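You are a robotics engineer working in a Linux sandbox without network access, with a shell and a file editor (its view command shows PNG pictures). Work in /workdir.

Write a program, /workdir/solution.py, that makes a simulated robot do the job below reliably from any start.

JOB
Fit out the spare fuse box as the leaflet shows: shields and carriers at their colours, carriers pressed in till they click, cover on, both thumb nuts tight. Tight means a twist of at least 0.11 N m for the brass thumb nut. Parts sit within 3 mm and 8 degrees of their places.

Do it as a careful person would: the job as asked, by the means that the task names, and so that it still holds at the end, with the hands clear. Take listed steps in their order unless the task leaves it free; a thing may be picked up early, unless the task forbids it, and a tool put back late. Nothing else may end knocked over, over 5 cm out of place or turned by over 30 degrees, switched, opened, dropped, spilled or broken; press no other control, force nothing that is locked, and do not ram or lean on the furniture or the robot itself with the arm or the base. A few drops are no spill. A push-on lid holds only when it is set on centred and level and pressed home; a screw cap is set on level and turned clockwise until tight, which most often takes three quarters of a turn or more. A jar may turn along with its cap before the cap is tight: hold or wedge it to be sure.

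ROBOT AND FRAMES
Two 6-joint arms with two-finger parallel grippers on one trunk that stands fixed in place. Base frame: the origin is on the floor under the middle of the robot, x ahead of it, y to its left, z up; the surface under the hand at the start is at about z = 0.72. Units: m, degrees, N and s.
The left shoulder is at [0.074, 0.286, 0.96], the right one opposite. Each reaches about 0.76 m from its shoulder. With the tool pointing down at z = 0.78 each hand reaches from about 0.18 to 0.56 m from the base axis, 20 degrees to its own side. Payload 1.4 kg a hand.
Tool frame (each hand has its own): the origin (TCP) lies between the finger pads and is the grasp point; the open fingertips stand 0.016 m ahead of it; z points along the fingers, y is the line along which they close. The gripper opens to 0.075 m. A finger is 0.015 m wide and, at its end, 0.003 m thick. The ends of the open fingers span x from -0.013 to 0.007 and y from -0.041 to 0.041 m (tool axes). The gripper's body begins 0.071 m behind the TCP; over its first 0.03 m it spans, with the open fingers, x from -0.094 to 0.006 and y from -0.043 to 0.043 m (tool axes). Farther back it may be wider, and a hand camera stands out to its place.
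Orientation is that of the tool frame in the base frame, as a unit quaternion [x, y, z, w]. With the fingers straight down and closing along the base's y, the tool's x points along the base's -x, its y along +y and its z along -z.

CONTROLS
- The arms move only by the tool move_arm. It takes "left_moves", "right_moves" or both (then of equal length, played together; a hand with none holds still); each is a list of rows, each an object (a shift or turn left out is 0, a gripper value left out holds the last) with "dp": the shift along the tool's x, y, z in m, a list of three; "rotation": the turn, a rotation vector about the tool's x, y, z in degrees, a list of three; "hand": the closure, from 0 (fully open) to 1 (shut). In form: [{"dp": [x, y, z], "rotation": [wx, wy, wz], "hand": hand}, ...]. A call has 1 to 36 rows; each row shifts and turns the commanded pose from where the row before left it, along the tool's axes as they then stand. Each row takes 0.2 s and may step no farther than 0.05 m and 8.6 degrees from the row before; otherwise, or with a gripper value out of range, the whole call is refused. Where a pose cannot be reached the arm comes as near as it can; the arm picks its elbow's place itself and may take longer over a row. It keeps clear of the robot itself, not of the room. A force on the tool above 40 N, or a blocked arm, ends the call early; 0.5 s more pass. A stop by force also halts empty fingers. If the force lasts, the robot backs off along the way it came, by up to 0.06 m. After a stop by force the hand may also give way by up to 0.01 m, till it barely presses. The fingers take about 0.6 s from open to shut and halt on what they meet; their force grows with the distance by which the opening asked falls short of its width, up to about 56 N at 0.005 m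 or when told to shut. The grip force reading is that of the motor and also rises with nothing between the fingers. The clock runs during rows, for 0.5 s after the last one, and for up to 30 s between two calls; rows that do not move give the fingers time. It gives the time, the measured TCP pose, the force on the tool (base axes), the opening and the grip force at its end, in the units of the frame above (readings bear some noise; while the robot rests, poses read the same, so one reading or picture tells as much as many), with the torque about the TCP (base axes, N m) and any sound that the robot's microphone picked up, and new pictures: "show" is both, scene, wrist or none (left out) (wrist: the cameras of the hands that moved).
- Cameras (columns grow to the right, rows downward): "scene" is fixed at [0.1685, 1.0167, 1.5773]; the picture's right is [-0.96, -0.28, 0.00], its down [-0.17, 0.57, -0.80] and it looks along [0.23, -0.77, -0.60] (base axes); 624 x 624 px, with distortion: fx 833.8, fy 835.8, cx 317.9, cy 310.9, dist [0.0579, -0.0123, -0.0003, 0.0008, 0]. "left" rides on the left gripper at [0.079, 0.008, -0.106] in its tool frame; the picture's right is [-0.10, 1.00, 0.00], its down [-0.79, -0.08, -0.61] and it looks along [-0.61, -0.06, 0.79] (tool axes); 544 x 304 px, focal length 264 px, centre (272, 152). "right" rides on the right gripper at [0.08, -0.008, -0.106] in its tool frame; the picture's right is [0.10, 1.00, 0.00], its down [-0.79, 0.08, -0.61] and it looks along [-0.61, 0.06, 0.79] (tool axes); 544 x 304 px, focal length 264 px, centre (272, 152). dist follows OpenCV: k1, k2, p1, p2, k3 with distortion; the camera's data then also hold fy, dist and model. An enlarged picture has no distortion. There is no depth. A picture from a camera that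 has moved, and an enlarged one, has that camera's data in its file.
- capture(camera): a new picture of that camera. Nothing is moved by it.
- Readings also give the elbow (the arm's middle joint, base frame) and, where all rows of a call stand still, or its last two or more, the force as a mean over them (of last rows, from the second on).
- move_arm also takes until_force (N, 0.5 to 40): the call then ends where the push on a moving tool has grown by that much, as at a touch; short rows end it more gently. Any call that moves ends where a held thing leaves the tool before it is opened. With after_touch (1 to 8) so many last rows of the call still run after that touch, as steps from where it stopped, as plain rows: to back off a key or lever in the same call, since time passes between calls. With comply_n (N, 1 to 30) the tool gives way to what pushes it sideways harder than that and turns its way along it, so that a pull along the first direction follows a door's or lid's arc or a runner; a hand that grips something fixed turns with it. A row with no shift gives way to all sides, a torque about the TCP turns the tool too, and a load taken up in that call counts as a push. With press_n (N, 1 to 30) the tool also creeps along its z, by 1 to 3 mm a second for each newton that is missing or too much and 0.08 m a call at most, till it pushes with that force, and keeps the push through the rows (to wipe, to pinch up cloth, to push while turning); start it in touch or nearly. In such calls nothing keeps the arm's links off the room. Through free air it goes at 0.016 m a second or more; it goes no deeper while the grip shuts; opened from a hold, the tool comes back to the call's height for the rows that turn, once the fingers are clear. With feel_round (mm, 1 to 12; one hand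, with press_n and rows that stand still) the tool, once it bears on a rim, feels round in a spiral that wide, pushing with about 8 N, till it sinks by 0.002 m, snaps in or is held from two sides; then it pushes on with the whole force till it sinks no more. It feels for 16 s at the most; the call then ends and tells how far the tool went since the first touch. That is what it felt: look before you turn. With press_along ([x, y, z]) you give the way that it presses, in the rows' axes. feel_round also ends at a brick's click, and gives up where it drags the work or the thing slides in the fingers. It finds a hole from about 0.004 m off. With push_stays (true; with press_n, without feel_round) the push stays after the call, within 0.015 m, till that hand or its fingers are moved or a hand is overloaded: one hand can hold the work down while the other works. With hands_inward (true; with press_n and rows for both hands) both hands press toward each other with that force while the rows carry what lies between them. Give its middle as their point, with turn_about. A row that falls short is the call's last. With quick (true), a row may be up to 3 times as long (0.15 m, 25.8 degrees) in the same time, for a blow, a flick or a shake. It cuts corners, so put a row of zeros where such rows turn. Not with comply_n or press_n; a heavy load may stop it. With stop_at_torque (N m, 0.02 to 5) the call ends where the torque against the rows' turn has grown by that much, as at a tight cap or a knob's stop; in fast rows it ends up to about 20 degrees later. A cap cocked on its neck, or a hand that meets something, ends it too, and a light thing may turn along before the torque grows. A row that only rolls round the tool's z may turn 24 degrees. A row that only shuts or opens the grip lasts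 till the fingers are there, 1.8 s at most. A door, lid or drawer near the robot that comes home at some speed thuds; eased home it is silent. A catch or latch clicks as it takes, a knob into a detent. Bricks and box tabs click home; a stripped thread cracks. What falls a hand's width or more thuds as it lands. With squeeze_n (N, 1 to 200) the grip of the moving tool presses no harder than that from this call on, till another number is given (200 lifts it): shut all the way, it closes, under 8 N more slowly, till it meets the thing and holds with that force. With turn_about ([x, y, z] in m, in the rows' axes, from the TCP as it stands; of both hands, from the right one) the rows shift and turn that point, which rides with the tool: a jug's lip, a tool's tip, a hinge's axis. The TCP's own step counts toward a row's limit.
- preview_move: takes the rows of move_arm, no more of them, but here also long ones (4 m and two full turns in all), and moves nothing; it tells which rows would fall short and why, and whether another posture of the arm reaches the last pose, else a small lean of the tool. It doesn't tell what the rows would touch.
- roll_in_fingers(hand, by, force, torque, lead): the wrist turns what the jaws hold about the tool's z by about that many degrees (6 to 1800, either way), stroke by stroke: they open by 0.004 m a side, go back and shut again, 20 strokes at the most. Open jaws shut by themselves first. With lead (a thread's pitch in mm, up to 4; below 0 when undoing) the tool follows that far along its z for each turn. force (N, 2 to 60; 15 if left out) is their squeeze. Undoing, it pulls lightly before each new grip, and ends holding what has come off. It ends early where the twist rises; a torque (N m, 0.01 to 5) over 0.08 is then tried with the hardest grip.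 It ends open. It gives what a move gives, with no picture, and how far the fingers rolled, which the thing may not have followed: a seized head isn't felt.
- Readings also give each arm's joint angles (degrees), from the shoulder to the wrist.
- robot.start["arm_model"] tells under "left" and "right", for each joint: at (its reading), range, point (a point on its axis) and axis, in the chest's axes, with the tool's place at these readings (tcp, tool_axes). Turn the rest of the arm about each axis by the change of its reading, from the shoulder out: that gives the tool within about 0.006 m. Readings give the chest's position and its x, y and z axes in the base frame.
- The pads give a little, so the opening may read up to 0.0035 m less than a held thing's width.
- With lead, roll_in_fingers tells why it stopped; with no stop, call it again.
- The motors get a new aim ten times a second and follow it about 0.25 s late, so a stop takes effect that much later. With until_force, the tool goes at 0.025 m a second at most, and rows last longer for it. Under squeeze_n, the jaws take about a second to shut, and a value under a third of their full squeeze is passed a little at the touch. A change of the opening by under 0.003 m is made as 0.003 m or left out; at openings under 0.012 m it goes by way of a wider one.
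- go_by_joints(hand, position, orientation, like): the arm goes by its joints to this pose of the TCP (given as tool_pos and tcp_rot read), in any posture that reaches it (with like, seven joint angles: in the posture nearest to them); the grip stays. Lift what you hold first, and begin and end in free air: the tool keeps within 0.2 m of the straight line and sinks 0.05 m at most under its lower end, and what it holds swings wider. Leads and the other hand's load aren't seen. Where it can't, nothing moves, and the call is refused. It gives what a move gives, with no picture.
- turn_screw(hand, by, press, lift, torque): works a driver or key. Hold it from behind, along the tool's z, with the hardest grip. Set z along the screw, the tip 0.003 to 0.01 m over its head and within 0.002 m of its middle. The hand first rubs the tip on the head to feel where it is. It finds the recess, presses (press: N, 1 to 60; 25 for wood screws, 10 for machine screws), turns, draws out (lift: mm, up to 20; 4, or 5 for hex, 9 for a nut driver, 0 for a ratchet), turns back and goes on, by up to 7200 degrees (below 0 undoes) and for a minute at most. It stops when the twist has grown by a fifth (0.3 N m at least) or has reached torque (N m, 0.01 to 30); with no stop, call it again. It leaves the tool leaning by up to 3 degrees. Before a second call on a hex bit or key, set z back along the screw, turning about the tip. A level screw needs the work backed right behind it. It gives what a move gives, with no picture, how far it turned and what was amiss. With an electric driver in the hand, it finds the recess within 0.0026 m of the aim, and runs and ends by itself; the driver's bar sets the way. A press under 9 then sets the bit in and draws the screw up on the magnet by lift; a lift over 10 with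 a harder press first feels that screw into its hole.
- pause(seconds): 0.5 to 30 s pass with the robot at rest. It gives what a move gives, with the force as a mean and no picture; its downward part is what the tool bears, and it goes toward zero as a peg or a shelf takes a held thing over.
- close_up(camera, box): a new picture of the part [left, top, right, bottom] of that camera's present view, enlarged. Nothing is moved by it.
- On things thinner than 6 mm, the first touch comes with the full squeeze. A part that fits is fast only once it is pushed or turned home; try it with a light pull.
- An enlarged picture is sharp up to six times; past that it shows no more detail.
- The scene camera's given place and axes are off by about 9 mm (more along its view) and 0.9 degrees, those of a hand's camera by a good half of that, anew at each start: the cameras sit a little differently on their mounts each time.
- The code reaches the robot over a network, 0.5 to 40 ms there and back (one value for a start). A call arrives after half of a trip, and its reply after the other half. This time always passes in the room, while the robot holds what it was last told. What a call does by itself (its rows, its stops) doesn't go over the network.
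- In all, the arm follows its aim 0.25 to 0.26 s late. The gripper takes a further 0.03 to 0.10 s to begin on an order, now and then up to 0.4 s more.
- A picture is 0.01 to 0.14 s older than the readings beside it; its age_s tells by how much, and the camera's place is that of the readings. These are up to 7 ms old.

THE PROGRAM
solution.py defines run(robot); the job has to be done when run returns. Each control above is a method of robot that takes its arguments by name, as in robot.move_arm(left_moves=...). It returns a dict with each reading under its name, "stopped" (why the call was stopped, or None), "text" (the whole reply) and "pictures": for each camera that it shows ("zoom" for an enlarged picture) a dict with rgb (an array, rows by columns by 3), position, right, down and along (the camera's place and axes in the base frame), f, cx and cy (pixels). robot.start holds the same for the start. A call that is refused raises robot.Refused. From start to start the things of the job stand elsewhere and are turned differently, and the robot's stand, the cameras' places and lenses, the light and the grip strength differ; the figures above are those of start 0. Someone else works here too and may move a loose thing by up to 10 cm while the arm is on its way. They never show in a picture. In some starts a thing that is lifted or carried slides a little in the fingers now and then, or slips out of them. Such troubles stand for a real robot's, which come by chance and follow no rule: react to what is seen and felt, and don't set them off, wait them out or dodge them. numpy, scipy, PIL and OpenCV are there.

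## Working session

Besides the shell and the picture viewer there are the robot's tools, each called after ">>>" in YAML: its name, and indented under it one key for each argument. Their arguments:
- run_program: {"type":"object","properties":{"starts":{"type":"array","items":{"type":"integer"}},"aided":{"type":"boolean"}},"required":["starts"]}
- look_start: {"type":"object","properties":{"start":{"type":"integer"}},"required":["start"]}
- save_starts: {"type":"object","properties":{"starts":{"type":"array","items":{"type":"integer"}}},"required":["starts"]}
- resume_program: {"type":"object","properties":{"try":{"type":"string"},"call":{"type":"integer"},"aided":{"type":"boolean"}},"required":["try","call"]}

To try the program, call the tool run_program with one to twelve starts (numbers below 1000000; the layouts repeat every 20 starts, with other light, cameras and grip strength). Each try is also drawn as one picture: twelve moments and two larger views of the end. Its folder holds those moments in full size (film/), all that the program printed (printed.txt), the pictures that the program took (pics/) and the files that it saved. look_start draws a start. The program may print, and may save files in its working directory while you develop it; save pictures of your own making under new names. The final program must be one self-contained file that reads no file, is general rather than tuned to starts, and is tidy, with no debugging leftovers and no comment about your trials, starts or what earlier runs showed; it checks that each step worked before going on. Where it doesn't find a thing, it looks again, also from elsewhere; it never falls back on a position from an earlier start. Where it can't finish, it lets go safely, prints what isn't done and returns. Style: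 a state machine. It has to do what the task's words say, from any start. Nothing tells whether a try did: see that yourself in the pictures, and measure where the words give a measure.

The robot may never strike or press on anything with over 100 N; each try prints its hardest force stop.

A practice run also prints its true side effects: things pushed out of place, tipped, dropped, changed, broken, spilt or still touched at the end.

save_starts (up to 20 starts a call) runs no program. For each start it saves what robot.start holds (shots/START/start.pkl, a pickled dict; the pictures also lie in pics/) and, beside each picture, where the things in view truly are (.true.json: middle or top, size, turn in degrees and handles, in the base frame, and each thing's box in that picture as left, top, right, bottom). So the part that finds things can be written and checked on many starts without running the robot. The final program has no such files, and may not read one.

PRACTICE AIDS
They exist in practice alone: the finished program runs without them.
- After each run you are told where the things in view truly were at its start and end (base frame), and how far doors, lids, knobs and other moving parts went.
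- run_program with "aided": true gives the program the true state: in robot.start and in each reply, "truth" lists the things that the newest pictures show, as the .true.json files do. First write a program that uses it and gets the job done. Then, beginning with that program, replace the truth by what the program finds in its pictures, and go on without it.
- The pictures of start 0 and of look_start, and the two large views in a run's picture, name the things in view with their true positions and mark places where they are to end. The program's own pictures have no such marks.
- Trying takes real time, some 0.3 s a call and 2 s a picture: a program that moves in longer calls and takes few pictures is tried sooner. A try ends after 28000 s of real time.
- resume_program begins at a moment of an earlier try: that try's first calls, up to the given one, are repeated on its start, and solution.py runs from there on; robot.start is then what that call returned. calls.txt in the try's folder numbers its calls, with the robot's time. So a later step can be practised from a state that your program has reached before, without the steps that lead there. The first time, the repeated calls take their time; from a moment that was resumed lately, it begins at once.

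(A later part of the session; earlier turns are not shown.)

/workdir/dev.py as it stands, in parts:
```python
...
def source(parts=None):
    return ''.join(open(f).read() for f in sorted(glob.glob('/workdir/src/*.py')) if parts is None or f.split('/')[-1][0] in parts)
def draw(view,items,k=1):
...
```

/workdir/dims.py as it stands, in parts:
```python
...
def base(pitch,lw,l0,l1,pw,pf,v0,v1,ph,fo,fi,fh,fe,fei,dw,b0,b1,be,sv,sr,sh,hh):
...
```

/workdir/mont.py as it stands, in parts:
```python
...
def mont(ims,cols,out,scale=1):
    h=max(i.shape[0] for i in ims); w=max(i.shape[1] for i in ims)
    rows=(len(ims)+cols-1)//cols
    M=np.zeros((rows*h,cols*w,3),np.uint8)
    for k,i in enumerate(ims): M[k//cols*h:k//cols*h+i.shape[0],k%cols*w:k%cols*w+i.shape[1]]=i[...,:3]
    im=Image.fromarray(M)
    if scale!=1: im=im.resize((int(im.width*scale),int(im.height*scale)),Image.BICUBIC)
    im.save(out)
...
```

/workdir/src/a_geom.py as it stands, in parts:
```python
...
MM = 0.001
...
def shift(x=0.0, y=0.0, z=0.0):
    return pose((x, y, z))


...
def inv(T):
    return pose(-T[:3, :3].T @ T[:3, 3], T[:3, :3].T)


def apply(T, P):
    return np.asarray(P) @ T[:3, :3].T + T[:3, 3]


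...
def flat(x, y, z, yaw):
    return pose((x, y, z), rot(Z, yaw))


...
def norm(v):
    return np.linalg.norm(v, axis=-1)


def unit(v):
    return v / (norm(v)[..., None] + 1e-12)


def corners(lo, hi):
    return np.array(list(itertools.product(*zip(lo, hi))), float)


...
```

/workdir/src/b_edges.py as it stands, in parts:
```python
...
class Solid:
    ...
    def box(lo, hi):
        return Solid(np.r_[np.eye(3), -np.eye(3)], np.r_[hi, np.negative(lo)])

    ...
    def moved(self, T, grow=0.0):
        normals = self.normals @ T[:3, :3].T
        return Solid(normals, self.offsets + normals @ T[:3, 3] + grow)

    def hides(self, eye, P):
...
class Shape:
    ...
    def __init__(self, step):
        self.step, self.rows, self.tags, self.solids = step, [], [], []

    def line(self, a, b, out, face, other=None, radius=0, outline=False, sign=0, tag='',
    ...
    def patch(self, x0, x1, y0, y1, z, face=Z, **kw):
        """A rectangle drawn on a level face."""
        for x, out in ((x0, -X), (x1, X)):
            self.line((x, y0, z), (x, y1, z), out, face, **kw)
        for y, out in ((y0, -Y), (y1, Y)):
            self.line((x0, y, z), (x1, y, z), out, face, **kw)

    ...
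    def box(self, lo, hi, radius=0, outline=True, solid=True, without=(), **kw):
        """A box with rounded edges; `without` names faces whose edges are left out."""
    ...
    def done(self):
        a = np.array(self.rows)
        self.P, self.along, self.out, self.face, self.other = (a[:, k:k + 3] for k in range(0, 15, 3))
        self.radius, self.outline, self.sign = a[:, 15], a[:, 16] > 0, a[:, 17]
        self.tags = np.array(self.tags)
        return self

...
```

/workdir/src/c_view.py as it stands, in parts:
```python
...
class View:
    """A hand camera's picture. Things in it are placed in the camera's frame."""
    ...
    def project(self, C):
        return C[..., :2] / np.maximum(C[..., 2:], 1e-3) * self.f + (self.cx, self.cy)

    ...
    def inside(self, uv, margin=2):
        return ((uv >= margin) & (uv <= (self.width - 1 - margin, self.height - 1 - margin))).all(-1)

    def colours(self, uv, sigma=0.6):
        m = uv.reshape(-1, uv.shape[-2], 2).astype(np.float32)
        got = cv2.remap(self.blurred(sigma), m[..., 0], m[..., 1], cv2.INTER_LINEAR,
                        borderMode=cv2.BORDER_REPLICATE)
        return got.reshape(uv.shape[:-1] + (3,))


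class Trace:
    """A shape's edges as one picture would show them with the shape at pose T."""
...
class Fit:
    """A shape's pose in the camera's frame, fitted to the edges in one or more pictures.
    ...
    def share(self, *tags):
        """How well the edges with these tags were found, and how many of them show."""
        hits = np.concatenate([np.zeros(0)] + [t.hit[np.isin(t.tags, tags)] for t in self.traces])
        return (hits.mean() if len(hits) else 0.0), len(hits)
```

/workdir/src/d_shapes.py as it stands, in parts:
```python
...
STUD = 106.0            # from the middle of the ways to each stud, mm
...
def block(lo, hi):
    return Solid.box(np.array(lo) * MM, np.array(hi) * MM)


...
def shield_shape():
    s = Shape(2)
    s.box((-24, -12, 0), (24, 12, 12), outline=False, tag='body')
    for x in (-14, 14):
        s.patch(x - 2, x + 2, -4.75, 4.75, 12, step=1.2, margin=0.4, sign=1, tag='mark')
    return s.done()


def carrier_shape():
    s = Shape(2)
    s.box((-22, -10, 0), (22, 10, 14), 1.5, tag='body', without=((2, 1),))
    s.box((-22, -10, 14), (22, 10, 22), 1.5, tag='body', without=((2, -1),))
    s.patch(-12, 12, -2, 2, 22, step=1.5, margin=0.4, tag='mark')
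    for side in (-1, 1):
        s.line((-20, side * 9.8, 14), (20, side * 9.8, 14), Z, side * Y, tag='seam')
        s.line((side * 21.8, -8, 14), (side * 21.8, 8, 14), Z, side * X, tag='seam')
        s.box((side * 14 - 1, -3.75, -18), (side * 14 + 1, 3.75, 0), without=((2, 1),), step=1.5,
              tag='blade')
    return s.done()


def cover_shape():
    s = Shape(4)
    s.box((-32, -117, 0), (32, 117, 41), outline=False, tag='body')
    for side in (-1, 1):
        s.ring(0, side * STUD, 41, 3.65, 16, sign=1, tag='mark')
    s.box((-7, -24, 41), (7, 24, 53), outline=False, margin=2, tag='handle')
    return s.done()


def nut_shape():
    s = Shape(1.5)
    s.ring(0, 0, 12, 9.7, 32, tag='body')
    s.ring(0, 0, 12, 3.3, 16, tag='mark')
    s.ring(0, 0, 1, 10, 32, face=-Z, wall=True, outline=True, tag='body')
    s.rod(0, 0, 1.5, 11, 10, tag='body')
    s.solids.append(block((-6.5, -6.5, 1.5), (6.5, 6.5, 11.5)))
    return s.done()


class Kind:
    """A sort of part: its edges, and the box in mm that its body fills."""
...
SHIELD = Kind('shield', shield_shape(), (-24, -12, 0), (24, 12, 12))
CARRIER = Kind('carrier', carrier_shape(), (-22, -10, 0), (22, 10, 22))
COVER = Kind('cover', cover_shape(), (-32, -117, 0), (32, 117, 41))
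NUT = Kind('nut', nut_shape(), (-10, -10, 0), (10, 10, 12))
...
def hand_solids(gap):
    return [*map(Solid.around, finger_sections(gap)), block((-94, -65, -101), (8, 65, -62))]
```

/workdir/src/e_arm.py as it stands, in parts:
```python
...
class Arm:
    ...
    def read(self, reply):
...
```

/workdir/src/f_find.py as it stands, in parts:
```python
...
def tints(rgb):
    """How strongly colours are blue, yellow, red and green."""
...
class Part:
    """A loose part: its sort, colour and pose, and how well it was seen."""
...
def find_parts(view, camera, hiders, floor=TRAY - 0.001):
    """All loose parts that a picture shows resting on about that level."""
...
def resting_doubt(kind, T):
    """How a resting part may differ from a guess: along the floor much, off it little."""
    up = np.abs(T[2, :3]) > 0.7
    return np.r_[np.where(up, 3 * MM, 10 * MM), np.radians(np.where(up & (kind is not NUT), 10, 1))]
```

```bash
cd /workdir && cat src/f_find.py src/h_job.py build.py devhooks.py x1.py t_find.py dev.py mont.py; ls runs | tail -20
```

```text
# ---------------------------------------------------------------- finding things

def tints(rgb):
    """How strongly colours are blue, yellow, red and green."""
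    r, g, b = np.moveaxis(rgb, -1, 0)
    top = rgb.max(-1) + 15
    return {'blue': (b - r) / top - 0.5 * np.maximum(g - b, 0) / top,
            'yellow': (np.minimum(r, g) - b - np.abs(r - g)) / top,
            'red': (r - np.maximum(g, b) - 2 * np.maximum(g - b, 0)) / top,
            'green': (g - np.maximum(r, b)) / top * 1.5}


def blobs(field, levels, smallest=12):
    """Outlines of the patches in which a field passes each of the levels."""
    for level in levels:
        mask = cv2.morphologyEx((field > level).astype(np.uint8), cv2.MORPH_OPEN, np.ones((3, 3)))
        for outline in cv2.findContours(mask, cv2.RETR_EXTERNAL, cv2.CHAIN_APPROX_SIMPLE)[0]:
            if cv2.contourArea(outline) >= smallest:
                yield cv2.convexHull(outline)[:, 0].astype(np.float32)


def centroid(outline):
    m = cv2.moments(outline)
    return np.array([m['m10'], m['m01']]) / m['m00']


def on_level(view, camera, uv, z):
    """Where the rays through pixels meet the level z."""
    rays = view.rays(uv) @ camera[:3, :3].T
    return camera[:3, 3] + rays * (z - camera[2, 3]) / np.minimum(rays[..., 2:], -0.02)


def label_places():
    return np.array([(-45.85, way_y(way), 0) for way in range(6)]) * MM


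def labels_agree(view, T, hiders):
    """Whether the coloured labels that show have their ways' colours, with the base at T."""
    votes = []
    for place, colour in zip(label_places(), WAYS):
        C = apply(T, place + np.array([(x, y, 0) for x in (-4.6, 4.6) for y in (-8, 0, 8)]) * MM)
        uv = view.project(C)
        free = view.inside(uv) & (C[:, 2] > 0.02)
        for solid in hiders:
            free &= ~solid.hides(np.zeros(3), C)
        if free.sum() >= 3 and colour != 'white':
            tint = tints(np.median(view.colours(uv[free]), axis=0))
            votes.append(max(tint, key=tint.get) == colour and tint[colour] > 0.06)
    return sum(votes) >= 2 and sum(votes) > 0.6 * len(votes)


def find_base(view, camera, hiders, doubt):
    """The base's fit, from its row of coloured labels; `doubt` is that of the camera's pose."""
    spots = []
    for colour, field in tints(view.blurred(0.8)).items():
        for outline in blobs(field, (0.15, 0.3)):
            area = cv2.contourArea(on_level(view, camera, outline, PLATE)[:, :2].astype(np.float32))
            if 90 < area / MM ** 2 < 450:
                spots.append((WAYS.index(colour), on_level(view, camera, centroid(outline), PLATE)))
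    places, guesses = label_places(), []
    for (i, a), (j, b) in itertools.combinations(sorted(spots, key=lambda s: s[0]), 2):
        if i < j and 0.8 < norm(b - a) / norm(places[j] - places[i]) < 1.25:
            R = rot(Z, np.degrees(np.arctan2(a[0] - b[0], b[1] - a[1])))
            T = pose((a + b) / 2 - R @ (places[i] + places[j]) / 2, R)
            backing = {k for k, p in spots if norm(apply(T, places[k]) - p) < 0.007}
            guesses.append((len(backing) + (j - i) / 10, T))
    fits = []
    for _, T in sorted(guesses, key=lambda g: -g[0])[:6]:
        guess = inv(camera) @ T
        rough = Fit([view], BASE, guess, doubt, hiders, reach=5, tags=('label',))
        fit = Fit([view], BASE, guess, doubt, hiders, reach=5, start=rough.T)
        if fit.share('label')[0] > 0.5 and fit.score > 0.3 and labels_agree(view, fit.T, hiders):
            fits.append(fit)
    return max(fits, key=lambda fit: fit.score, default=None)


class Part:
    """A loose part: its sort, colour and pose, and how well it was seen."""

    def __init__(self, kind, colour, T, score=0.0):
        self.kind, self.colour, self.T, self.score = kind, colour, T, score

    def __str__(self):
        return f'{self.colour} {self.kind.name}'

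    @property
    def middle(self):
        return apply(self.T, (self.kind.lo + self.kind.hi) / 2)

    @property
    def lying(self):
        return tilt_of(self.T) > 45

    def solid(self, grow=0.0):
        return self.kind.solid.moved(self.T, grow)


ON_SIDE = turn(X, 90)
RESTS = (   # a sort, its pose on a floor at z = 0, and the box in mm that shows as one patch
    (SHIELD, np.eye(4), (-24, -12, 0), (24, 12, 12)),
    (SHIELD, shift(z=0.012) @ ON_SIDE, (-24, -12, 0), (24, 12, 12)),
    (CARRIER, shift(z=0.019), (-22, -10, 14), (22, 10, 22)),
    (CARRIER, shift(z=0.019), (-22, -10, 0), (22, 10, 22)),
    (CARRIER, shift(z=0.010) @ ON_SIDE, (-22, -10, 14), (22, 10, 22)),
    (CARRIER, shift(z=0.010) @ ON_SIDE, (-22, -10, 0), (22, 10, 22)),
    (COVER, np.eye(4), (-32, -117, 40), (32, 117, 41)),
    (NUT, np.eye(4), (-8.5, -8.5, 0), (8.5, 8.5, 12)))


def colour_of(view, kind, T, hiders=()):
    """The colour of a part at T in the camera's frame; None if too little of it shows."""
    if kind not in (SHIELD, CARRIER):
        return 'cream' if kind is COVER else 'brass'
    top, half = kind.hi[2], kind.hi[1]
    spots = [(x, y * (half - 0.004), top, *Z) for x in np.arange(-3, 4) * 0.005 for y in (-1, 1)]
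    spots += [(x, y * half, top - 0.004, *(y * Y)) for x in np.arange(-3, 4) * 0.005 for y in (-1, 1)]
    spots = np.array(spots)
    C = apply(T, spots[:, :3])
    free = view.inside(view.project(C)) & (dots(spots[:, 3:] @ T[:3, :3].T, unit(C)) < -0.25)
    for solid in hiders:
        free &= ~solid.hides(np.zeros(3), C)
    if free.sum() < 4:
        return None
    rgb = view.colours(view.project(C[free]))
    tint = {name: np.percentile(values, 70) for name, values in tints(rgb).items()}
    best = max(tint, key=tint.get)
    if tint[best] > 0.22:
        return best
    return 'white' if np.percentile(rgb.min(1), 70) > 125 else None


def convincing(kind, fit):
    """Whether both a part's outline and its smaller marks were found."""
    body, count = fit.share('body')
    return count >= 25 and body > 0.45 and fit.share('mark', 'seam', 'blade')[0] > 0.3


def patch_guesses(view, camera, outline, rest, floor):
    """Poses in which a resting part would show as this patch, each with its overlap."""
    kind, stance, lo, hi = rest
    box = apply(stance, corners(lo, hi) * MM)
    middle, area, back = box.mean(0), cv2.contourArea(outline), inv(camera)
    spot = on_level(view, camera, centroid(outline), floor + middle[2])
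    if not (0.2 < spot[0] < 0.8 and abs(spot[1]) < 0.75):
        return []
    guesses = []
    for yaw in [0] if kind is NUT else range(0, 180, 3 if kind is COVER else 9):
        T = pose(spot, rot(Z, yaw)) @ pose(-middle)
        shown = cv2.convexHull(view.project(apply(back @ T, box)).astype(np.float32))[:, 0]
        size = cv2.contourArea(shown)
        if not 0.3 < area / size < 2.2:
            return []
        common = cv2.intersectConvexConvex(shown, outline)[0]
        guesses.append((common / (size + area - common), yaw))
    overlap, yaw = max(guesses)
    ways = (0, 180) if kind is CARRIER and tilt_of(stance) > 45 else (0,)
    slides = (0, -0.02, 0.02, -0.04, 0.04) if kind is COVER else (0,)
    return [(overlap, pose(spot, rot(Z, yaw + way)) @ shift(y=slide) @ pose(-middle) @ stance)
            for way in ways for slide in slides]


def find_parts(view, camera, hiders, floor=TRAY - 0.001):
    """All loose parts that a picture shows resting on about that level."""
    rgb = view.blurred(0.7)
    fields = [(field, (0.2, 0.35), (SHIELD, CARRIER)) for field in tints(rgb).values()]
    fields.append((rgb.min(-1), range(120, 245, 20), (SHIELD, CARRIER, COVER, NUT)))
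    fields.append(((rgb[..., 1] - rgb[..., 2]) / (rgb.max(-1) + 15), (0.15, 0.3, 0.42), (NUT,)))
    guesses = []
    for field, levels, kinds in fields:
        for outline in blobs(field, levels, 60):
            for rest in RESTS:
                if rest[0] in kinds:
                    guesses += [(overlap, rest[0], T) for overlap, T in
                                patch_guesses(view, camera, outline, rest, floor) if overlap > 0.5]
    tried, found = [], []
    for _, kind, T in sorted(guesses, key=lambda g: -g[0]):
        if any(k is kind and norm((T - U)[:3, 3]) < 0.004 and abs(T[:3, 0] @ U[:3, 0]) > 0.97
               and T[:3, 2] @ U[:3, 2] > 0.9 for k, U in tried):
            continue
        tried.append((kind, T))
        fit = Fit([view], kind.shape, inv(camera) @ T, resting_doubt(kind, T), hiders, reach=3.5,
                  search=10 if kind is COVER else 5)
        if convincing(kind, fit):
            colour = colour_of(view, kind, fit.T, hiders)
            if colour:
                found.append(Part(kind, colour, camera @ fit.T, fit.score))
    parts = []
    for part in sorted(found, key=lambda p: -p.score - (p.kind is not NUT)):
        if all(other.solid(0.004).depth(part.middle) < 0 for other in parts):
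            parts.append(part)
    return parts


def resting_doubt(kind, T):
    """How a resting part may differ from a guess: along the floor much, off it little."""
    up = np.abs(T[2, :3]) > 0.7
    return np.r_[np.where(up, 3 * MM, 10 * MM), np.radians(np.where(up & (kind is not NUT), 10, 1))]


# ---------------------------------------------------------------- the job

CLEAR = 0.86            # the hands travel at this height, over everything on the table


def viewing_pose(arm, point, distance, yaw=0.0, lean=0.0):
    """A tool pose whose camera shows a point above the fingertips; it leans more if it must."""
    for more in range(0, 45, 5):
        R = hand_pose((0, 0, 0), yaw, lean + more)[:3, :3]
        sight = arm.mount[:3, :3] @ unit(np.array([0, -0.25, 1]))
        T = pose(point - R @ (arm.mount[:3, 3] + distance * sight), R)
        T[2, 3] = max(T[2, 3], CLEAR)
        if arm.room(T) > 6:
            return T
    return None


class Job:
    def __init__(self, robot):
        self.robot = robot
        self.arms = self.left, self.right = Arm(robot, 'left'), Arm(robot, 'right')
        self.base = None
        self.parts = []

    def park(self, arm):
        arm.move(hand_pose((0.3, arm.sign * 0.44, 0.95)), pace=0.035, rest=0)

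    def learn_hand(self, arm):
        for x, y, yaw in ((0.4, 0.36, 0), (0.42, 0.22, 20), (0.4, 0.42, -30), (0.36, 0.3, 50)):
            arm.move(hand_pose((x, arm.sign * y, 0.9), arm.sign * yaw, 10), pace=0.035)
            if arm.find_fingers():
                return
        raise Setback(f'the {arm.side} camera does not show its fingers well')

    def learn_arm(self, arm):
        """Look at the base from several postures, to learn how far the readings are off."""
        views = ((0, 0.27, 0, 5), (0.05, 0.2, 0, 25), (-0.03, 0.22, -55, 5), (0.08, 0.22, -15, -5),
                 (0.08, 0.22, 40, 15), (0, 0.2, -30, 30), (0.03, 0.3, 15, 15), (-0.05, 0.3, -10, 20))
        for along, distance, yaw, lean in views:
            middle = shift(0.45, 0.05, PLATE) if self.base is None else self.base
            T = viewing_pose(arm, apply(middle, (-0.02, arm.sign * along, 0)), distance, arm.sign * yaw, lean)
            if T is None:
                continue
            arm.move(T, pace=0.035, rest=5)
            fit = find_base(arm.look(), arm.camera, arm.hiders(), spread(15, 4))
            if fit is not None:
                if self.base is None:
                    self.base = levelled(arm.camera @ fit.T, PLATE)
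                arm.calibrate(self.base, fit)
            if len(arm.sightings) >= 6:
                break
        if len(arm.sightings) < 3:
            raise Setback('the base is not to be seen')
import sys
from dev import source
s=source()
for f in sys.argv[1:]: s+='\n\n'+open(f).read()
compile(s,'solution.py','exec'); open('/workdir/solution.py','w').write(s)


import pickle as _pk, time as _time
np.set_printoptions(precision=2, suppress=True, linewidth=220)
_out = open('log.txt', 'w'); _LOG = []
def P(*a): print(*a, file=_out, flush=True)
_look = Arm.look
def _look2(self, around=None, zoom=3):
    v = _look(self, around, zoom); v.n = len(_LOG)
    _LOG.append(dict(side=self.side, pic=dict(rgb=v.rgb, f=v.f, cx=v.cx + .5, cy=v.cy + .5), camera=self.camera, mount=self.mount, gap=self.gap, q=self.q, zoom=around is not None, truth=self.reply.get('truth')))
    return v
Arm.look = _look2
_cal = Arm.calibrate
def _cal2(self, base, fit):
    e = untwist(inv(base) @ self.camera @ fit.T) / spread(1, 1); _cal(self, base, fit)
    if len(self.sightings) < 8 or np.abs(e[:3]).max() > 3: P(' cal', self.side[0], f'{fit.score:.2f}', 'innov', e, 'off', self.offsets, self.stand[:2] * 1000)
Arm.calibrate = _cal2
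def _dump(): _pk.dump(_LOG, open('log.pkl', 'wb'))
def run(robot):
    job=Job(robot)
    try:
        for arm in job.arms: arm.get_in_step(); job.park(arm)
        for arm in job.arms:
            m0=arm.mount; job.learn_hand(arm); P('mount',untwist(arm.mount@inv(m0))/spread(1,1)); job.learn_arm(arm); P('base',job.base[:3,3],yaw_of(job.base),arm.lag)
            for dx,dy in((-.04,.31),(.08,.31),(.02,.22),(.02,.4)):
                T=viewing_pose(arm,np.array([job.base[0,3]+dx,job.base[1,3]-.025+arm.sign*dy,TRAY]),.27)
                arm.move(T,pace=.035,rest=5); P('err',untwist(inv(T)@arm.tool)/spread(1,1)); arm.look(); _LOG[-1]['tag']='survey'; _LOG[-1]['base']=job.base
            job.park(arm)
    finally: _dump()
from dev import *
import time,sys
exec(source('abcdef'))
def truth_parts(tr,base):
    b=[t for t in tr if 'base' in t['name']][0]; B=flat(*b['centre'][:2],.74,b['yaw']+90)@shift(0,.0245); A=base@inv(B)
    return [(t['name'].split()[0],t['name'].split()[-1],apply(A,t['centre']),t) for t in tr if t['name'].split()[-1] in('shield','carrier','cover','nut')]
ims=[]
for d in sorted(glob.glob(sys.argv[1])):
    L=[l for l in pickle.load(open(d+'/log.pkl','rb')) if l.get('tag')]
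    allt={}
    for l in L:
        for t in l['truth']: allt[(t['name'],tuple(t['centre']))]=t
    TP=truth_parts(list(allt.values()),L[0]['base']); hits=[[] for _ in TP]; t0=time.time()
    for i,l in enumerate(L):
        v=View(l['pic']); H=[s.moved(inv(l['mount']),.5*MM) for s in hand_solids(l['gap'])]
        for p in find_parts(v,l['camera'],H):
            k=int(np.argmin([norm((t[2]-p.middle)[:2]) for t in TP])); t=TP[k]; e=(p.middle-t[2])*1000
            if t[1]!=p.kind.name or (t[0]!=p.colour and t[1]!='cover') or norm(e[:2])>14 or p.lying!=(t[3]['tilt']>45):
                print('  FALSE',i,p,p.lying,p.middle,round(p.score,2),t[:2],e); ims.append(draw(v,[Trace(v,p.kind.shape,inv(l['camera'])@p.T)]))
            else: hits[k].append(round(p.score,2))
    print(d[9:],f'{(time.time()-t0)/len(L):.1f}s',' '.join(f'{t[0][0]}{t[1][:2]}:{len(h)}/{min(h,default=0)}' for t,h in zip(TP,hits)))
if ims: mont(ims[:9],3,'v/a.png')
import glob, pickle, numpy as np, cv2
from mont import mont
np.set_printoptions(precision=2,suppress=True,linewidth=200)
def source(parts=None):
    return ''.join(open(f).read() for f in sorted(glob.glob('/workdir/src/*.py')) if parts is None or f.split('/')[-1][0] in parts)
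def draw(view,items,k=1):
    im=cv2.resize(view.rgb,None,fx=k,fy=k,interpolation=cv2.INTER_CUBIC)
    for tr in items:
        hit=getattr(tr,'hit',np.ones(len(tr.k)))
        for p,h in zip(tr.uv,hit):
            q=((p+.5)*k-.5)*16
            cv2.circle(im,(int(q[0]),int(q[1])),16,(0,255,255) if h>.5 else (255,0,255),-1,cv2.LINE_AA,4)
    return im
import sys, glob, numpy as np
from PIL import Image
def mont(ims,cols,out,scale=1):
    h=max(i.shape[0] for i in ims); w=max(i.shape[1] for i in ims)
    rows=(len(ims)+cols-1)//cols
    M=np.zeros((rows*h,cols*w,3),np.uint8)
    for k,i in enumerate(ims): M[k//cols*h:k//cols*h+i.shape[0],k%cols*w:k%cols*w+i.shape[1]]=i[...,:3]
    im=Image.fromarray(M)
    if scale!=1: im=im.resize((int(im.width*scale),int(im.height*scale)),Image.BICUBIC)
    im.save(out)
if __name__=='__main__':
    mont([np.array(Image.open(f).convert('RGB')) for f in sys.argv[3:]],int(sys.argv[2]),sys.argv[1])
004_start1
005_start1
005_start4
006_start14
007_start14
008_start0
008_start2
008_start7
009_start16
009_start19
009_start3
009_start9
010_start1
011_start1
012_start10
012_start12
012_start13
012_start26
012_start4
012_start7
```

View /workdir/start0/pics/000_scene.png

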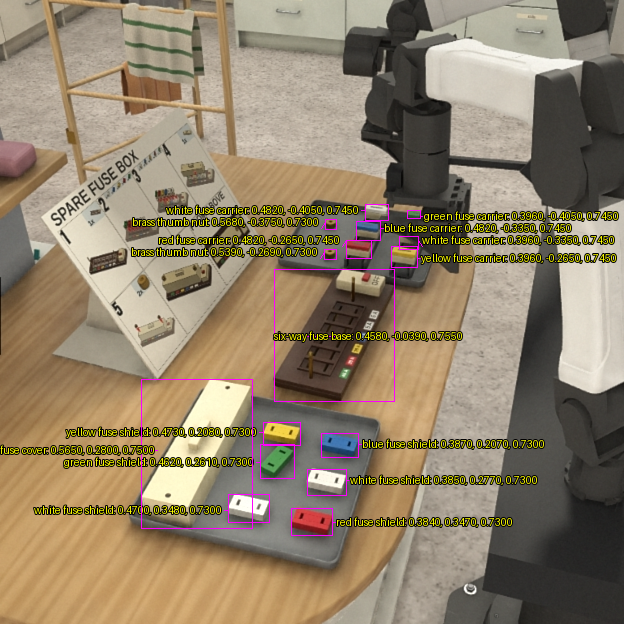

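```bash
cd /workdir && cat > t_m.py <<'E'
from dev import *
import sys
L=[l for l in pickle.load(open(sys.argv[1]+'/log.pkl','rb')) if l.get('tag')]
mont([l['pic']['rgb'] for l in L],3,'v/a.png')
E
python3 t_m.py runs/012_start4; python3 - <<'E'
import pickle
L=[l for l in pickle.load(open('/workdir/runs/012_start4/log.pkl','rb')) if l.get('tag')]
print(L[0]['truth'][0]); print(sorted({t['name'] for l in L for t in l['truth']}))
E
```

```text
{'name': 'six-way fuse base', 'centre': [0.448, -0.03, 0.755], 'size': [0.3, 0.11, 0.07], 'yaw': -90.0, 'tilt': 0, 'foot_top_z': [0.72, 0.79]}
['blue fuse carrier', 'blue fuse shield', 'brass thumb nut', 'fuse cover', 'green fuse carrier', 'green fuse shield', 'red fuse carrier', 'red fuse shield', 'six-way fuse base', 'white fuse carrier', 'white fuse shield', 'yellow fuse carrier', 'yellow fuse shield']
```

View /workdir/v/a.png

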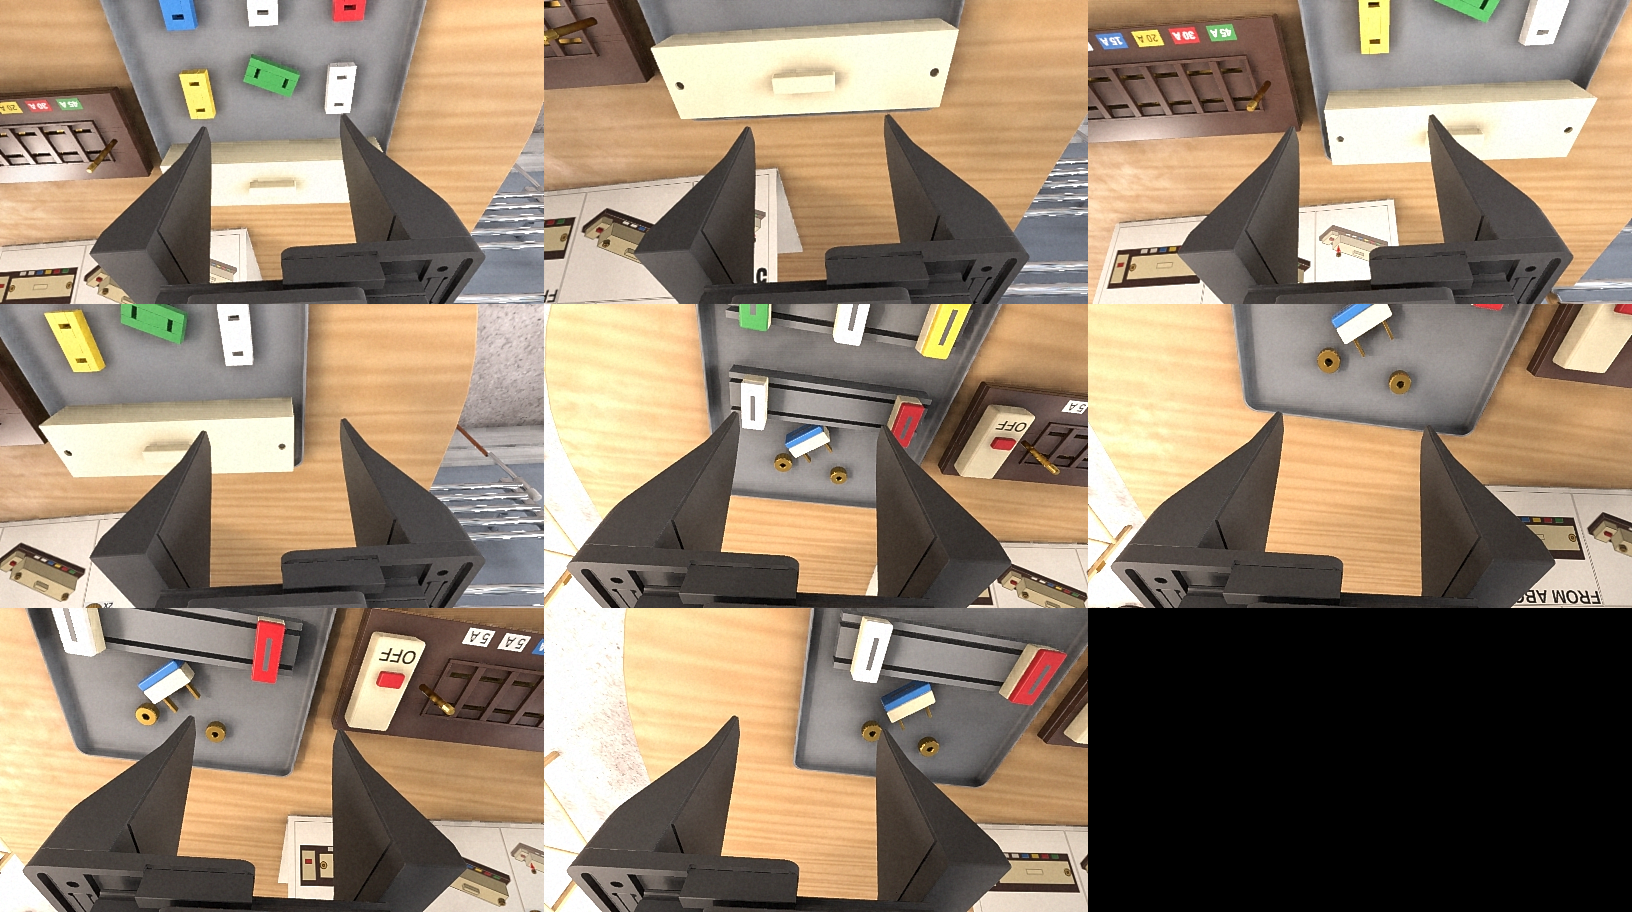

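```bash
cd /workdir && python3 - <<'E'
import re
s=open('src/b_edges.py').read()
s=s.replace("""        self.step, self.rows, self.tags, self.solids = step, [], [], []
""","""        self.step, self.rows, self.tags, self.solids, self.faces = step, [], [], [], []

    def paint(self, paint, normal, xs, ys, zs):
        \"\"\"Spots on one face that all show the same paint.\"\"\"
        self.faces.append((paint, normal, np.array(list(itertools.product(xs, ys, zs))) * MM))
""")
open('src/b_edges.py','w').write(s)
s=open('src/d_shapes.py').read()
s=s.replace("""        s.patch(x - 2, x + 2, -4.75, 4.75, 12, step=1.2, margin=0.4, sign=1, tag='mark')
    return s.done()
""","""        s.patch(x - 2, x + 2, -4.75, 4.75, 12, step=1.2, margin=0.4, sign=1, tag='mark')
    s.paint('own', Z, (-20.5, -8, -3, 3, 8, 20.5), (-8.5, 0, 8.5), [12])
    for side in (-1, 1):
        s.paint('hole', Z, [side * 14], (-2.5, 0, 2.5), [12])
        s.paint('own', side * Y, (-20, -10, 0, 10, 20), [side * 12], (4, 8))
        s.paint('own', side * X, [side * 24], (-8, 0, 8), (4, 8))
    return s.done()
""")
s=s.replace("""              tag='blade')
    return s.done()
""","""              tag='blade')
        s.paint('own', side * Y, (-18, -12, -6, 0, 6, 12, 18), [side * 10], [17.6])
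        s.paint('own', side * X, [side * 22], (-6, 0, 6), [17.6])
        s.paint('pale', side * Y, (-18, -9, 0, 9, 18), [side * 10], (5, 10.5))
        s.paint('pale', side * X, [side * 22], (-6, 0, 6), (5, 10.5))
    s.paint('own', Z, (-18, -12, -6, 0, 6, 12, 18), (-5.7, 5.7), [22])
    s.paint('window', Z, (-9, -4.5, 0, 4.5, 9), [0], [22])
    return s.done()
""")
s=s.replace("""    s.box((-7, -24, 41), (7, 24, 53), outline=False, margin=2, tag='handle')
""","""        s.paint('hole', Z, (-1, 0, 1), [side * STUD], [41])
        s.paint('own', Z, (-25, -12, 12, 25), side * np.array([45, 65, 85, 110]), [41])
    s.box((-7, -24, 41), (7, 24, 53), outline=False, margin=2, tag='handle')
""")
s=s.replace("""    s.solids.append(block((-6.5, -6.5, 1.5), (6.5, 6.5, 11.5)))
""","""    s.solids.append(block((-6.5, -6.5, 1.5), (6.5, 6.5, 11.5)))
    s.paint('own', Z, (-5.6, 5.6), (-3.6, 0, 3.6), [12])
    s.paint('own', Z, (-3.6, 0, 3.6), (-5.6, 5.6), [12])
    s.paint('hole', Z, (-0.8, 0.8), (-0.8, 0.8), [12])
""")
open('src/d_shapes.py','w').write(s)
E
cat > t_cols.py <<'E'
from dev import *
import sys
exec(source('abcdef'))
K={'shield':SHIELD,'carrier':CARRIER,'cover':COVER,'nut':NUT}
import collections
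acc=collections.defaultdict(list)
for d in sorted(glob.glob(sys.argv[1])):
    L=[l for l in pickle.load(open(d+'/log.pkl','rb')) if l.get('tag')]
    allt={(t['name'],tuple(t['centre'])):t for l in L for t in l['truth']}
    b=[t for t in allt.values() if 'base' in t['name']][0]; A=L[0]['base']@inv(flat(*b['centre'][:2],.74,b['yaw']+90)@shift(0,.0245))
    for l in L:
        v=View(l['pic']); H=[s.moved(inv(l['mount']),.5*MM) for s in hand_solids(l['gap'])]
        for t in allt.values():
            k=K.get(t['name'].split()[-1])
            if k is None or t['tilt']>20: continue
            T=A@flat(*t['centre'][:2],t['foot_top_z'][1]-(k.hi[2] if k is not COVER else .053),t['yaw']+(90 if k is COVER else 0))
            f=Fit([v],k.shape,inv(l['camera'])@T,resting_doubt(k,T),H,reach=3.5,search=8)
            if f.score<.6 or f.count<50: continue
            for paint,n,Pt in k.shape.faces:
                C=apply(f.T,Pt); uv=v.project(C); free=v.inside(uv)&(unit(C)@(f.T[:3,:3]@n)<-.3)
                for s in H: free&=~s.hides(np.zeros(3),C)
                if free.sum()>=3: acc[(t['name'].split()[0],k.name,paint,'top' if n[2] else 'side')].append((d[-2:],np.median(v.colours(uv[free]),0)))
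for k,v in sorted(acc.items()):
    a=np.array([x[1] for x in v]); sat=(a.max(1)-a.min(1))/(a.max(1)+1)
    print(*k,len(a),np.median(a,0).astype(int),'max',np.percentile(a.max(1),[2,98]).astype(int),'sat',np.percentile(sat,[2,98]))
E
python3 t_cols.py 'runs/012*'
```

```text
brass nut hole top 43 [31 18  3] max [ 18 104] sat [0.67 0.94]
brass nut own top 86 [141 114  55] max [ 98 228] sat [0.51 0.67]
fuse cover hole top 36 [102  95  65] max [ 54 164] sat [0.18 0.47]
fuse cover own top 47 [254 254 235] max [231 254] sat [0.   0.19]
green carrier own top 1 [ 85 125  89] max [125 125] sat [0.32 0.32]
green carrier window top 1 [28 27 27] max [28 28] sat [0.02 0.02]
white carrier own side 1 [213 202 188] max [213 213] sat [0.12 0.12]
white carrier own top 1 [120 120 122] max [122 122] sat [0.02 0.02]
white carrier pale side 1 [170 159 135] max [170 170] sat [0.2 0.2]
white carrier window top 1 [30 31 30] max [31 31] sat [0.03 0.03]
yellow shield own side 1 [205 208 154] max [208 208] sat [0.26 0.26]
yellow shield own top 1 [254 254 145] max [254 254] sat [0.43 0.43]
```

```bash
cd /workdir && python3 - <<'E'
import pickle
L=[l for l in pickle.load(open('/workdir/runs/012_start4/log.pkl','rb')) if l.get('tag')]
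seen=set()
for l in L:
  for t in l['truth']:
    if t['name'] not in seen and t['name'][:2] in('bl','re','fu'): seen.add(t['name']); print(t)
E
```

```text
{'name': 'red fuse shield', 'centre': [0.321, 0.343, 0.73], 'size': [0.024, 0.048, 0.012], 'yaw': -91.0, 'tilt': 0, 'foot_top_z': [0.724, 0.736]}
{'name': 'blue fuse shield', 'centre': [0.319, 0.203, 0.73], 'size': [0.024, 0.048, 0.012], 'yaw': -91.0, 'tilt': 0, 'foot_top_z': [0.724, 0.736]}
{'name': 'fuse cover', 'centre': [0.5, 0.271, 0.75], 'size': [0.234, 0.064, 0.053], 'yaw': -91.0, 'tilt': 0, 'foot_top_z': [0.724, 0.777]}
{'name': 'red fuse carrier', 'centre': [0.431, -0.257, 0.745], 'size': [0.02, 0.044, 0.04], 'yaw': -92.0, 'tilt': 0, 'foot_top_z': [0.725, 0.765]}
{'name': 'blue fuse carrier', 'centre': [0.48, -0.339, 0.734], 'size': [0.02, 0.044, 0.04], 'yaw': 47.0, 'tilt': 90, 'foot_top_z': [0.724, 0.744]}
```

```bash
cd /workdir && sed -i "s/t\['yaw'\]+(90 if k is COVER else 0)/t['yaw']+90/" t_cols.py && python3 t_cols.py 'runs/012*' && cat > t_m2.py <<'E'
from dev import *
import sys
ims=[]
for d in sorted(glob.glob(sys.argv[1])):
    L=[l for l in pickle.load(open(d+'/log.pkl','rb')) if l.get('tag')]
    ims+= [L[0]['pic']['rgb'][:220,60:480],L[4]['pic']['rgb'][:220,60:480]]
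mont(ims,4,'v/a.png')
E
python3 t_m2.py 'runs/012*'
```

```text
blue carrier own side 9 [ 99 107 123] max [106 161] sat [0.03 0.45]
blue carrier own top 8 [ 66 128 195] max [171 254] sat [0.62 0.7 ]
blue carrier pale side 8 [137 137 115] max [123 176] sat [0.12 0.31]
blue carrier window top 8 [100 108 121] max [ 96 176] sat [0.01 0.35]
blue shield hole top 15 [ 7 34 68] max [49 89] sat [0.72 0.94]
blue shield own side 4 [ 49 109 174] max [132 205] sat [0.69 0.72]
blue shield own top 10 [ 87 163 241] max [213 254] sat [0.48 0.67]
brass nut hole top 43 [31 18  3] max [ 18 104] sat [0.67 0.94]
brass nut own top 86 [141 114  55] max [ 98 228] sat [0.51 0.67]
fuse cover hole top 36 [102  95  65] max [ 54 164] sat [0.18 0.47]
fuse cover own top 47 [254 254 235] max [231 254] sat [0.   0.19]
green carrier own side 2 [ 92 145  90] max [135 155] sat [0.3  0.45]
green carrier own top 7 [ 87 188 106] max [138 210] sat [0.39 0.55]
green carrier pale side 2 [174 174 145] max [145 204] sat [0.14 0.19]
green carrier window top 5 [116 136 134] max [ 97 147] sat [0.03 0.15]
green shield hole top 40 [10 47 13] max [23 79] sat [0.59 0.91]
green shield own side 14 [48 88 53] max [ 66 146] sat [0.39 0.52]
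green shield own top 21 [ 95 193 103] max [160 219] sat [0.46 0.53]
red carrier own side 22 [133  53  47] max [ 79 197] sat [0.44 0.78]
red carrier own top 20 [205  52  58] max [141 253] sat [0.7  0.77]
red carrier pale side 22 [149 142 114] max [ 90 214] sat [0.13 0.31]
red carrier window top 17 [110 101 102] max [ 84 148] sat [0.05 0.23]
red shield hole top 11 [73 10 11] max [57 83] sat [0.69 0.97]
red shield own top 7 [247  65  72] max [228 254] sat [0.71 0.75]
white carrier own side 19 [163 167 156] max [125 253] sat [0.03 0.2 ]
white carrier own top 29 [254 254 254] max [219 254] sat [0.  0.1]
white carrier pale side 17 [136 136 116] max [ 97 218] sat [0.13 0.29]
white carrier window top 27 [131 127 125] max [ 81 189] sat [0.02 0.12]
white shield hole top 47 [102  98  91] max [ 67 142] sat [0.01 0.17]
white shield own side 18 [150 149 146] max [119 225] sat [0.01 0.13]
white shield own top 29 [254 254 254] max [245 254] sat [0.   0.05]
yellow carrier own side 8 [194 170  75] max [174 240] sat [0.48 0.71]
yellow carrier own top 9 [248 226  75] max [210 254] sat [0.59 0.75]
yellow carrier pale side 7 [178 175 150] max [159 222] sat [0.13 0.31]
yellow carrier window top 8 [118 117  95] max [ 85 132] sat [0.09 0.24]
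yellow shield hole top 41 [100  76   7] max [ 69 127] sat [0.81 0.97]
yellow shield own side 15 [148 131  47] max [105 235] sat [0.59 0.75]
yellow shield own top 23 [254 249 128] max [233 254] sat [0.33 0.68]
```

View /workdir/v/a.png

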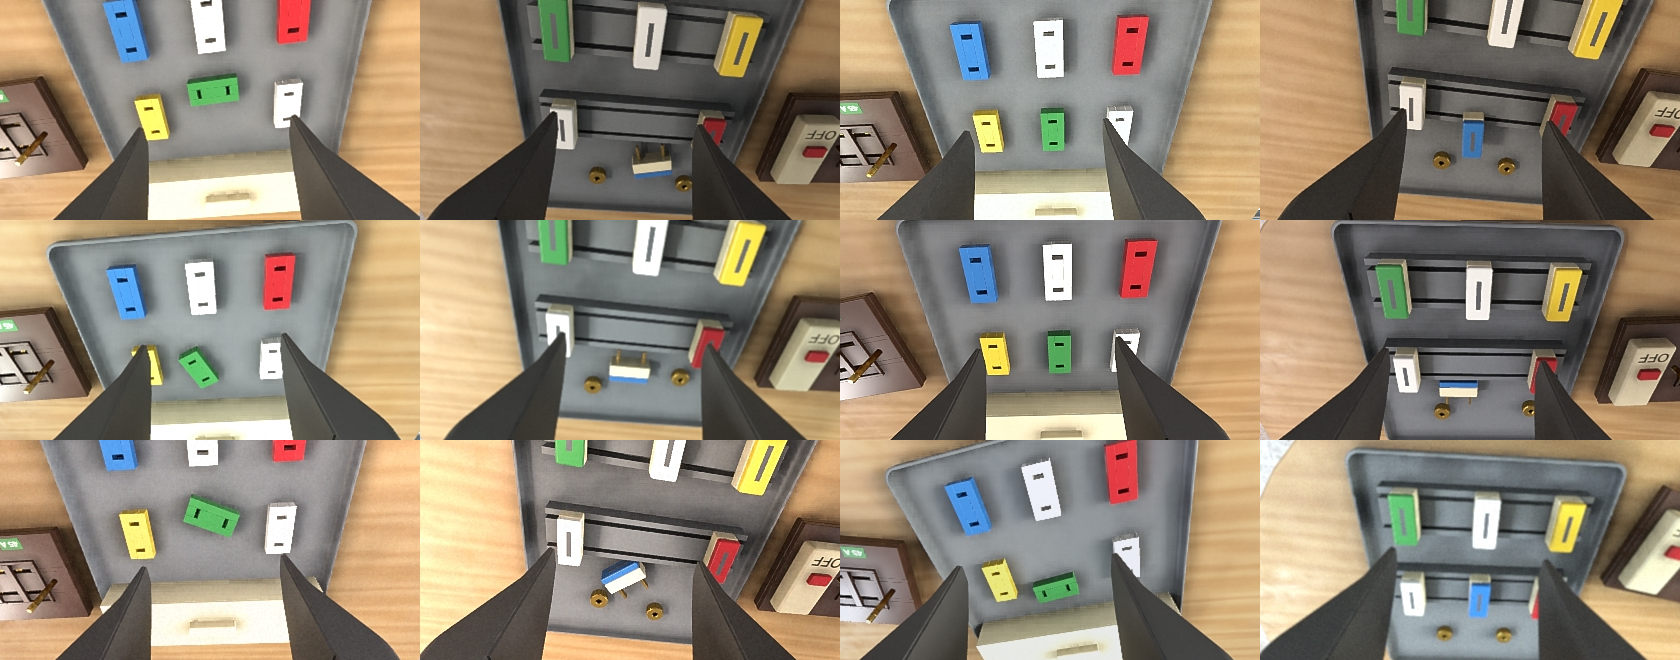

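```bash
cd /workdir && python3 - <<'E'
s=open('src/f_find.py').read()
a=s.index('def colour_of'); b=s.index('def patch_guesses')
s=s[:a]+'''def paleness(rgb):
    return rgb.min(-1) / (rgb.max(-1) + 1)


def colour_name(kind, rgb):
    """The name of a colour that this sort of part may have, or None."""
    r, g, b = rgb
    if kind is NUT:
        return 'brass' if paleness(rgb) < 0.65 and 0.66 * r < g < 0.98 * r and b < g and r > 50 else None
    tint = tints(rgb)
    best = max(tint, key=tint.get)
    if kind is not COVER and tint[best] > 0.2:
        return best
    if paleness(rgb) > 0.72 and rgb.max() > 140:
        return 'cream' if kind is COVER else 'white'
    return None


def colour_of(view, kind, T, hiders=()):
    """The colour of a part at T in the camera's frame; None unless its faces and marks look right."""
    faces = []
    for paint, normal, spots in kind.shape.faces:
        C = apply(T, spots)
        uv, facing = view.project(C), -unit(C.mean(0)) @ T[:3, :3] @ normal
        free = view.inside(uv)
        for solid in hiders:
            free &= ~solid.hides(np.zeros(3), C)
        if facing > 0.4 and free.mean() > 0.6:
            faces.append((facing * free.sum(), paint, view.colours(uv[free])))
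    painted = lambda name: [rgb for _, paint, rgb in sorted(faces, key=lambda f: -f[0]) if paint == name]
    if not painted('own'):
        return None
    own = np.median(painted('own')[0], axis=0)
    even = lambda rgb: np.mean(norm(rgb - np.median(rgb, axis=0)) < 0.3 * rgb.max() + 10) > 0.75
    marks = [np.sort(rgb.max(1))[:2].mean() < 0.75 * own.max() for rgb in painted('hole')]
    marks += [paleness(grey) > 0.6 and norm(grey - own) > 0.25 * own.max() and even(rgb)
              for rgb in painted('window') for grey in [np.median(rgb, axis=0)]]
    marks = marks or [np.median(paleness(rgb)) > 0.65 and np.median(rgb) > 130 and even(rgb)
                      for rgb in painted('pale')[:1]]
    return colour_name(kind, own) if marks and all(marks) and even(painted('own')[0]) else None


def convincing(fit):
    """Whether both a part's outline and its smaller marks were found."""
    body, count = fit.share('body')
    return count >= 25 and body > 0.55 and fit.share('mark', 'blade')[0] > 0.45


def outline_of(view, kind, T):
    return cv2.convexHull(view.project(apply(T, corners(kind.lo, kind.hi))).astype(np.float32))


'''+s[b:]
a=s.index('        if convincing(kind, fit)'); b=s.index('def resting_doubt')
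s=s[:a]+'''        colour = convincing(fit) and colour_of(view, kind, fit.T, hiders)
        if colour:
            found.append((Part(kind, colour, camera @ fit.T, fit.score), outline_of(view, kind, fit.T)))
    kept = []
    for part, outline in sorted(found, key=lambda f: -f[0].score - (f[0].kind is not NUT)):
        if all(cv2.intersectConvexConvex(outline, other)[0] < 0.5 * min(map(cv2.contourArea, (outline, other)))
               for _, other in kept):
            kept.append((part, outline))
    return [part for part, _ in kept]


'''+s[b:]
open('src/f_find.py','w').write(s)
E
cat > t_find.py <<'E'
from dev import *
import time,sys
exec(source('abcdef'))
def truth_parts(tr,base):
    b=[t for t in tr if 'base' in t['name']][0]; B=flat(*b['centre'][:2],.74,b['yaw']+90)@shift(0,.0245); A=base@inv(B)
    return [(t['name'].split()[0],t['name'].split()[-1],apply(A,t['centre']),t) for t in tr if t['name'].split()[-1] in('shield','carrier','cover','nut')]
ims=[]; nf=0; errs=[]
for d in sorted(glob.glob(sys.argv[1])):
    L=[l for l in pickle.load(open(d+'/log.pkl','rb')) if l.get('tag')]
    allt={(t['name'],tuple(t['centre'])):t for l in L for t in l['truth']}
    TP=truth_parts(list(allt.values()),L[0]['base']); hits=[[] for _ in TP]; t0=time.time()
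    for i,l in enumerate(L):
        v=View(l['pic']); H=[s.moved(inv(l['mount']),.5*MM) for s in hand_solids(l['gap'])]
        for p in find_parts(v,l['camera'],H):
            k=int(np.argmin([norm((t[2]-p.middle)[:2]) for t in TP])); t=TP[k]; e=(p.middle-t[2])*1000
            if t[1]!=p.kind.name or (t[0]!=p.colour and t[1]!='cover') or norm(e[:2])>14 or p.lying!=(t[3]['tilt']>45):
                nf+=1
                if nf<=12:
                    print('  FALSE',i,p,p.lying,p.middle,round(p.score,2),t[:2],e); ims.append(draw(v,[Trace(v,p.kind.shape,inv(l['camera'])@p.T)]))
            else:
                hits[k].append(round(p.score,2))
                if t[1]=='shield' or t[1]=='nut': errs.append(e)
    print(d[9:],f'{(time.time()-t0)/len(L):.1f}s',' '.join(f'{t[0][0]}{t[1][:2]}:{len(h)}/{min(h,default=0):.2f}'.replace('0.','.') for t,h in zip(TP,hits)))
print('false',nf,'err',np.mean(errs,0),np.std(errs,0),np.abs(errs).max(0))
if ims: mont(ims[:9],3,'v/a.png')
E
python3 t_find.py 'runs/012*'
```

```text
  FALSE 0 white carrier True [0.67 0.63 0.73] 0.68 ('white', 'shield') [206.1  259.48  -0.27]
  FALSE 0 white shield False [0.47 0.06 0.73] 0.64 ('yellow', 'shield') [   4.79 -169.94    0.62]
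  FALSE 0 white carrier True [0.71 0.67 0.73] 0.62 ('white', 'shield') [246.61 293.84   2.42]
  FALSE 2 cream cover False [ 0.72 -0.14  0.74] 0.56 ('brass', 'nut') [158.99 112.76  14.41]
  FALSE 3 white carrier False [0.68 0.7  0.75] 0.68 ('white', 'shield') [220.78 329.61  20.65]
  FALSE 3 white carrier True [0.54 0.63 0.73] 0.59 ('white', 'shield') [ 79.75 256.8    3.86]
  FALSE 3 white carrier True [0.56 0.61 0.73] 0.53 ('white', 'shield') [101.27 236.52   2.89]
  FALSE 4 white carrier True [ 0.49 -0.4   0.73] 0.68 ('white', 'carrier') [ 12.65  -9.78 -16.21]
  FALSE 4 white carrier True [0.71 0.14 0.73] 0.65 ('fuse', 'cover') [ 155.89 -166.88  -17.87]
  FALSE 4 white carrier False [0.77 0.18 0.75] 0.64 ('fuse', 'cover') [ 213.81 -128.22    2.74]
  FALSE 4 white carrier True [ 0.72 -0.69  0.73] 0.6 ('brass', 'nut') [ 161.22 -330.72    4.47]
  FALSE 5 white carrier True [ 0.78 -0.68  0.73] 0.59 ('brass', 'nut') [ 219.14 -318.99    2.97]
start10 0.6s gsh:3/.83 rsh:0/.00 ysh:3/.84 bsh:1/.85 wsh:3/.73 wsh:1/.86 fco:1/.81 gca:1/.84 rca:2/.77 yca:1/.82 bca:2/.77 wca:1/.83 wca:2/.76 bnu:4/.81 bnu:4/.83
start12 0.7s gsh:3/.84 rsh:1/.82 ysh:4/.85 bsh:1/.84 wsh:2/.85 wsh:1/.83 fco:1/.82 gca:0/.00 rca:2/.79 yca:1/.86 bca:4/.80 wca:1/.82 wca:3/.78 bnu:4/.83 bnu:4/.83
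start13 0.7s gsh:4/.72 rsh:1/.83 ysh:3/.83 bsh:2/.83 wsh:4/.75 wsh:1/.81 fco:1/.79 gca:1/.84 rca:2/.77 yca:1/.83 bca:4/.75 wca:1/.84 wca:2/.72 bnu:4/.80 bnu:4/.82
start26 0.8s gsh:4/.83 rsh:1/.82 ysh:4/.78 bsh:1/.84 wsh:2/.84 wsh:1/.80 fco:1/.82 gca:1/.83 rca:3/.76 yca:1/.85 bca:1/.75 wca:1/.86 wca:4/.75 bnu:3/.82 bnu:3/.84
start4 0.8s gsh:2/.83 rsh:0/.00 ysh:3/.84 bsh:0/.00 wsh:3/.76 wsh:0/.00 fco:1/.83 gca:0/.00 rca:3/.80 yca:1/.85 bca:1/.82 wca:0/.00 wca:3/.79 bnu:4/.84 bnu:4/.80
start7 0.9s gsh:4/.84 rsh:1/.83 ysh:4/.82 bsh:1/.84 wsh:3/.74 wsh:1/.80 fco:3/.79 gca:2/.84 rca:3/.74 yca:3/.81 bca:4/.71 wca:2/.81 wca:4/.69 bnu:3/.81 bnu:3/.82
false 76 err [-3.31 -0.33 -2.33] [3.02 3.16 1.66] [11.99  8.7   7.09]
```

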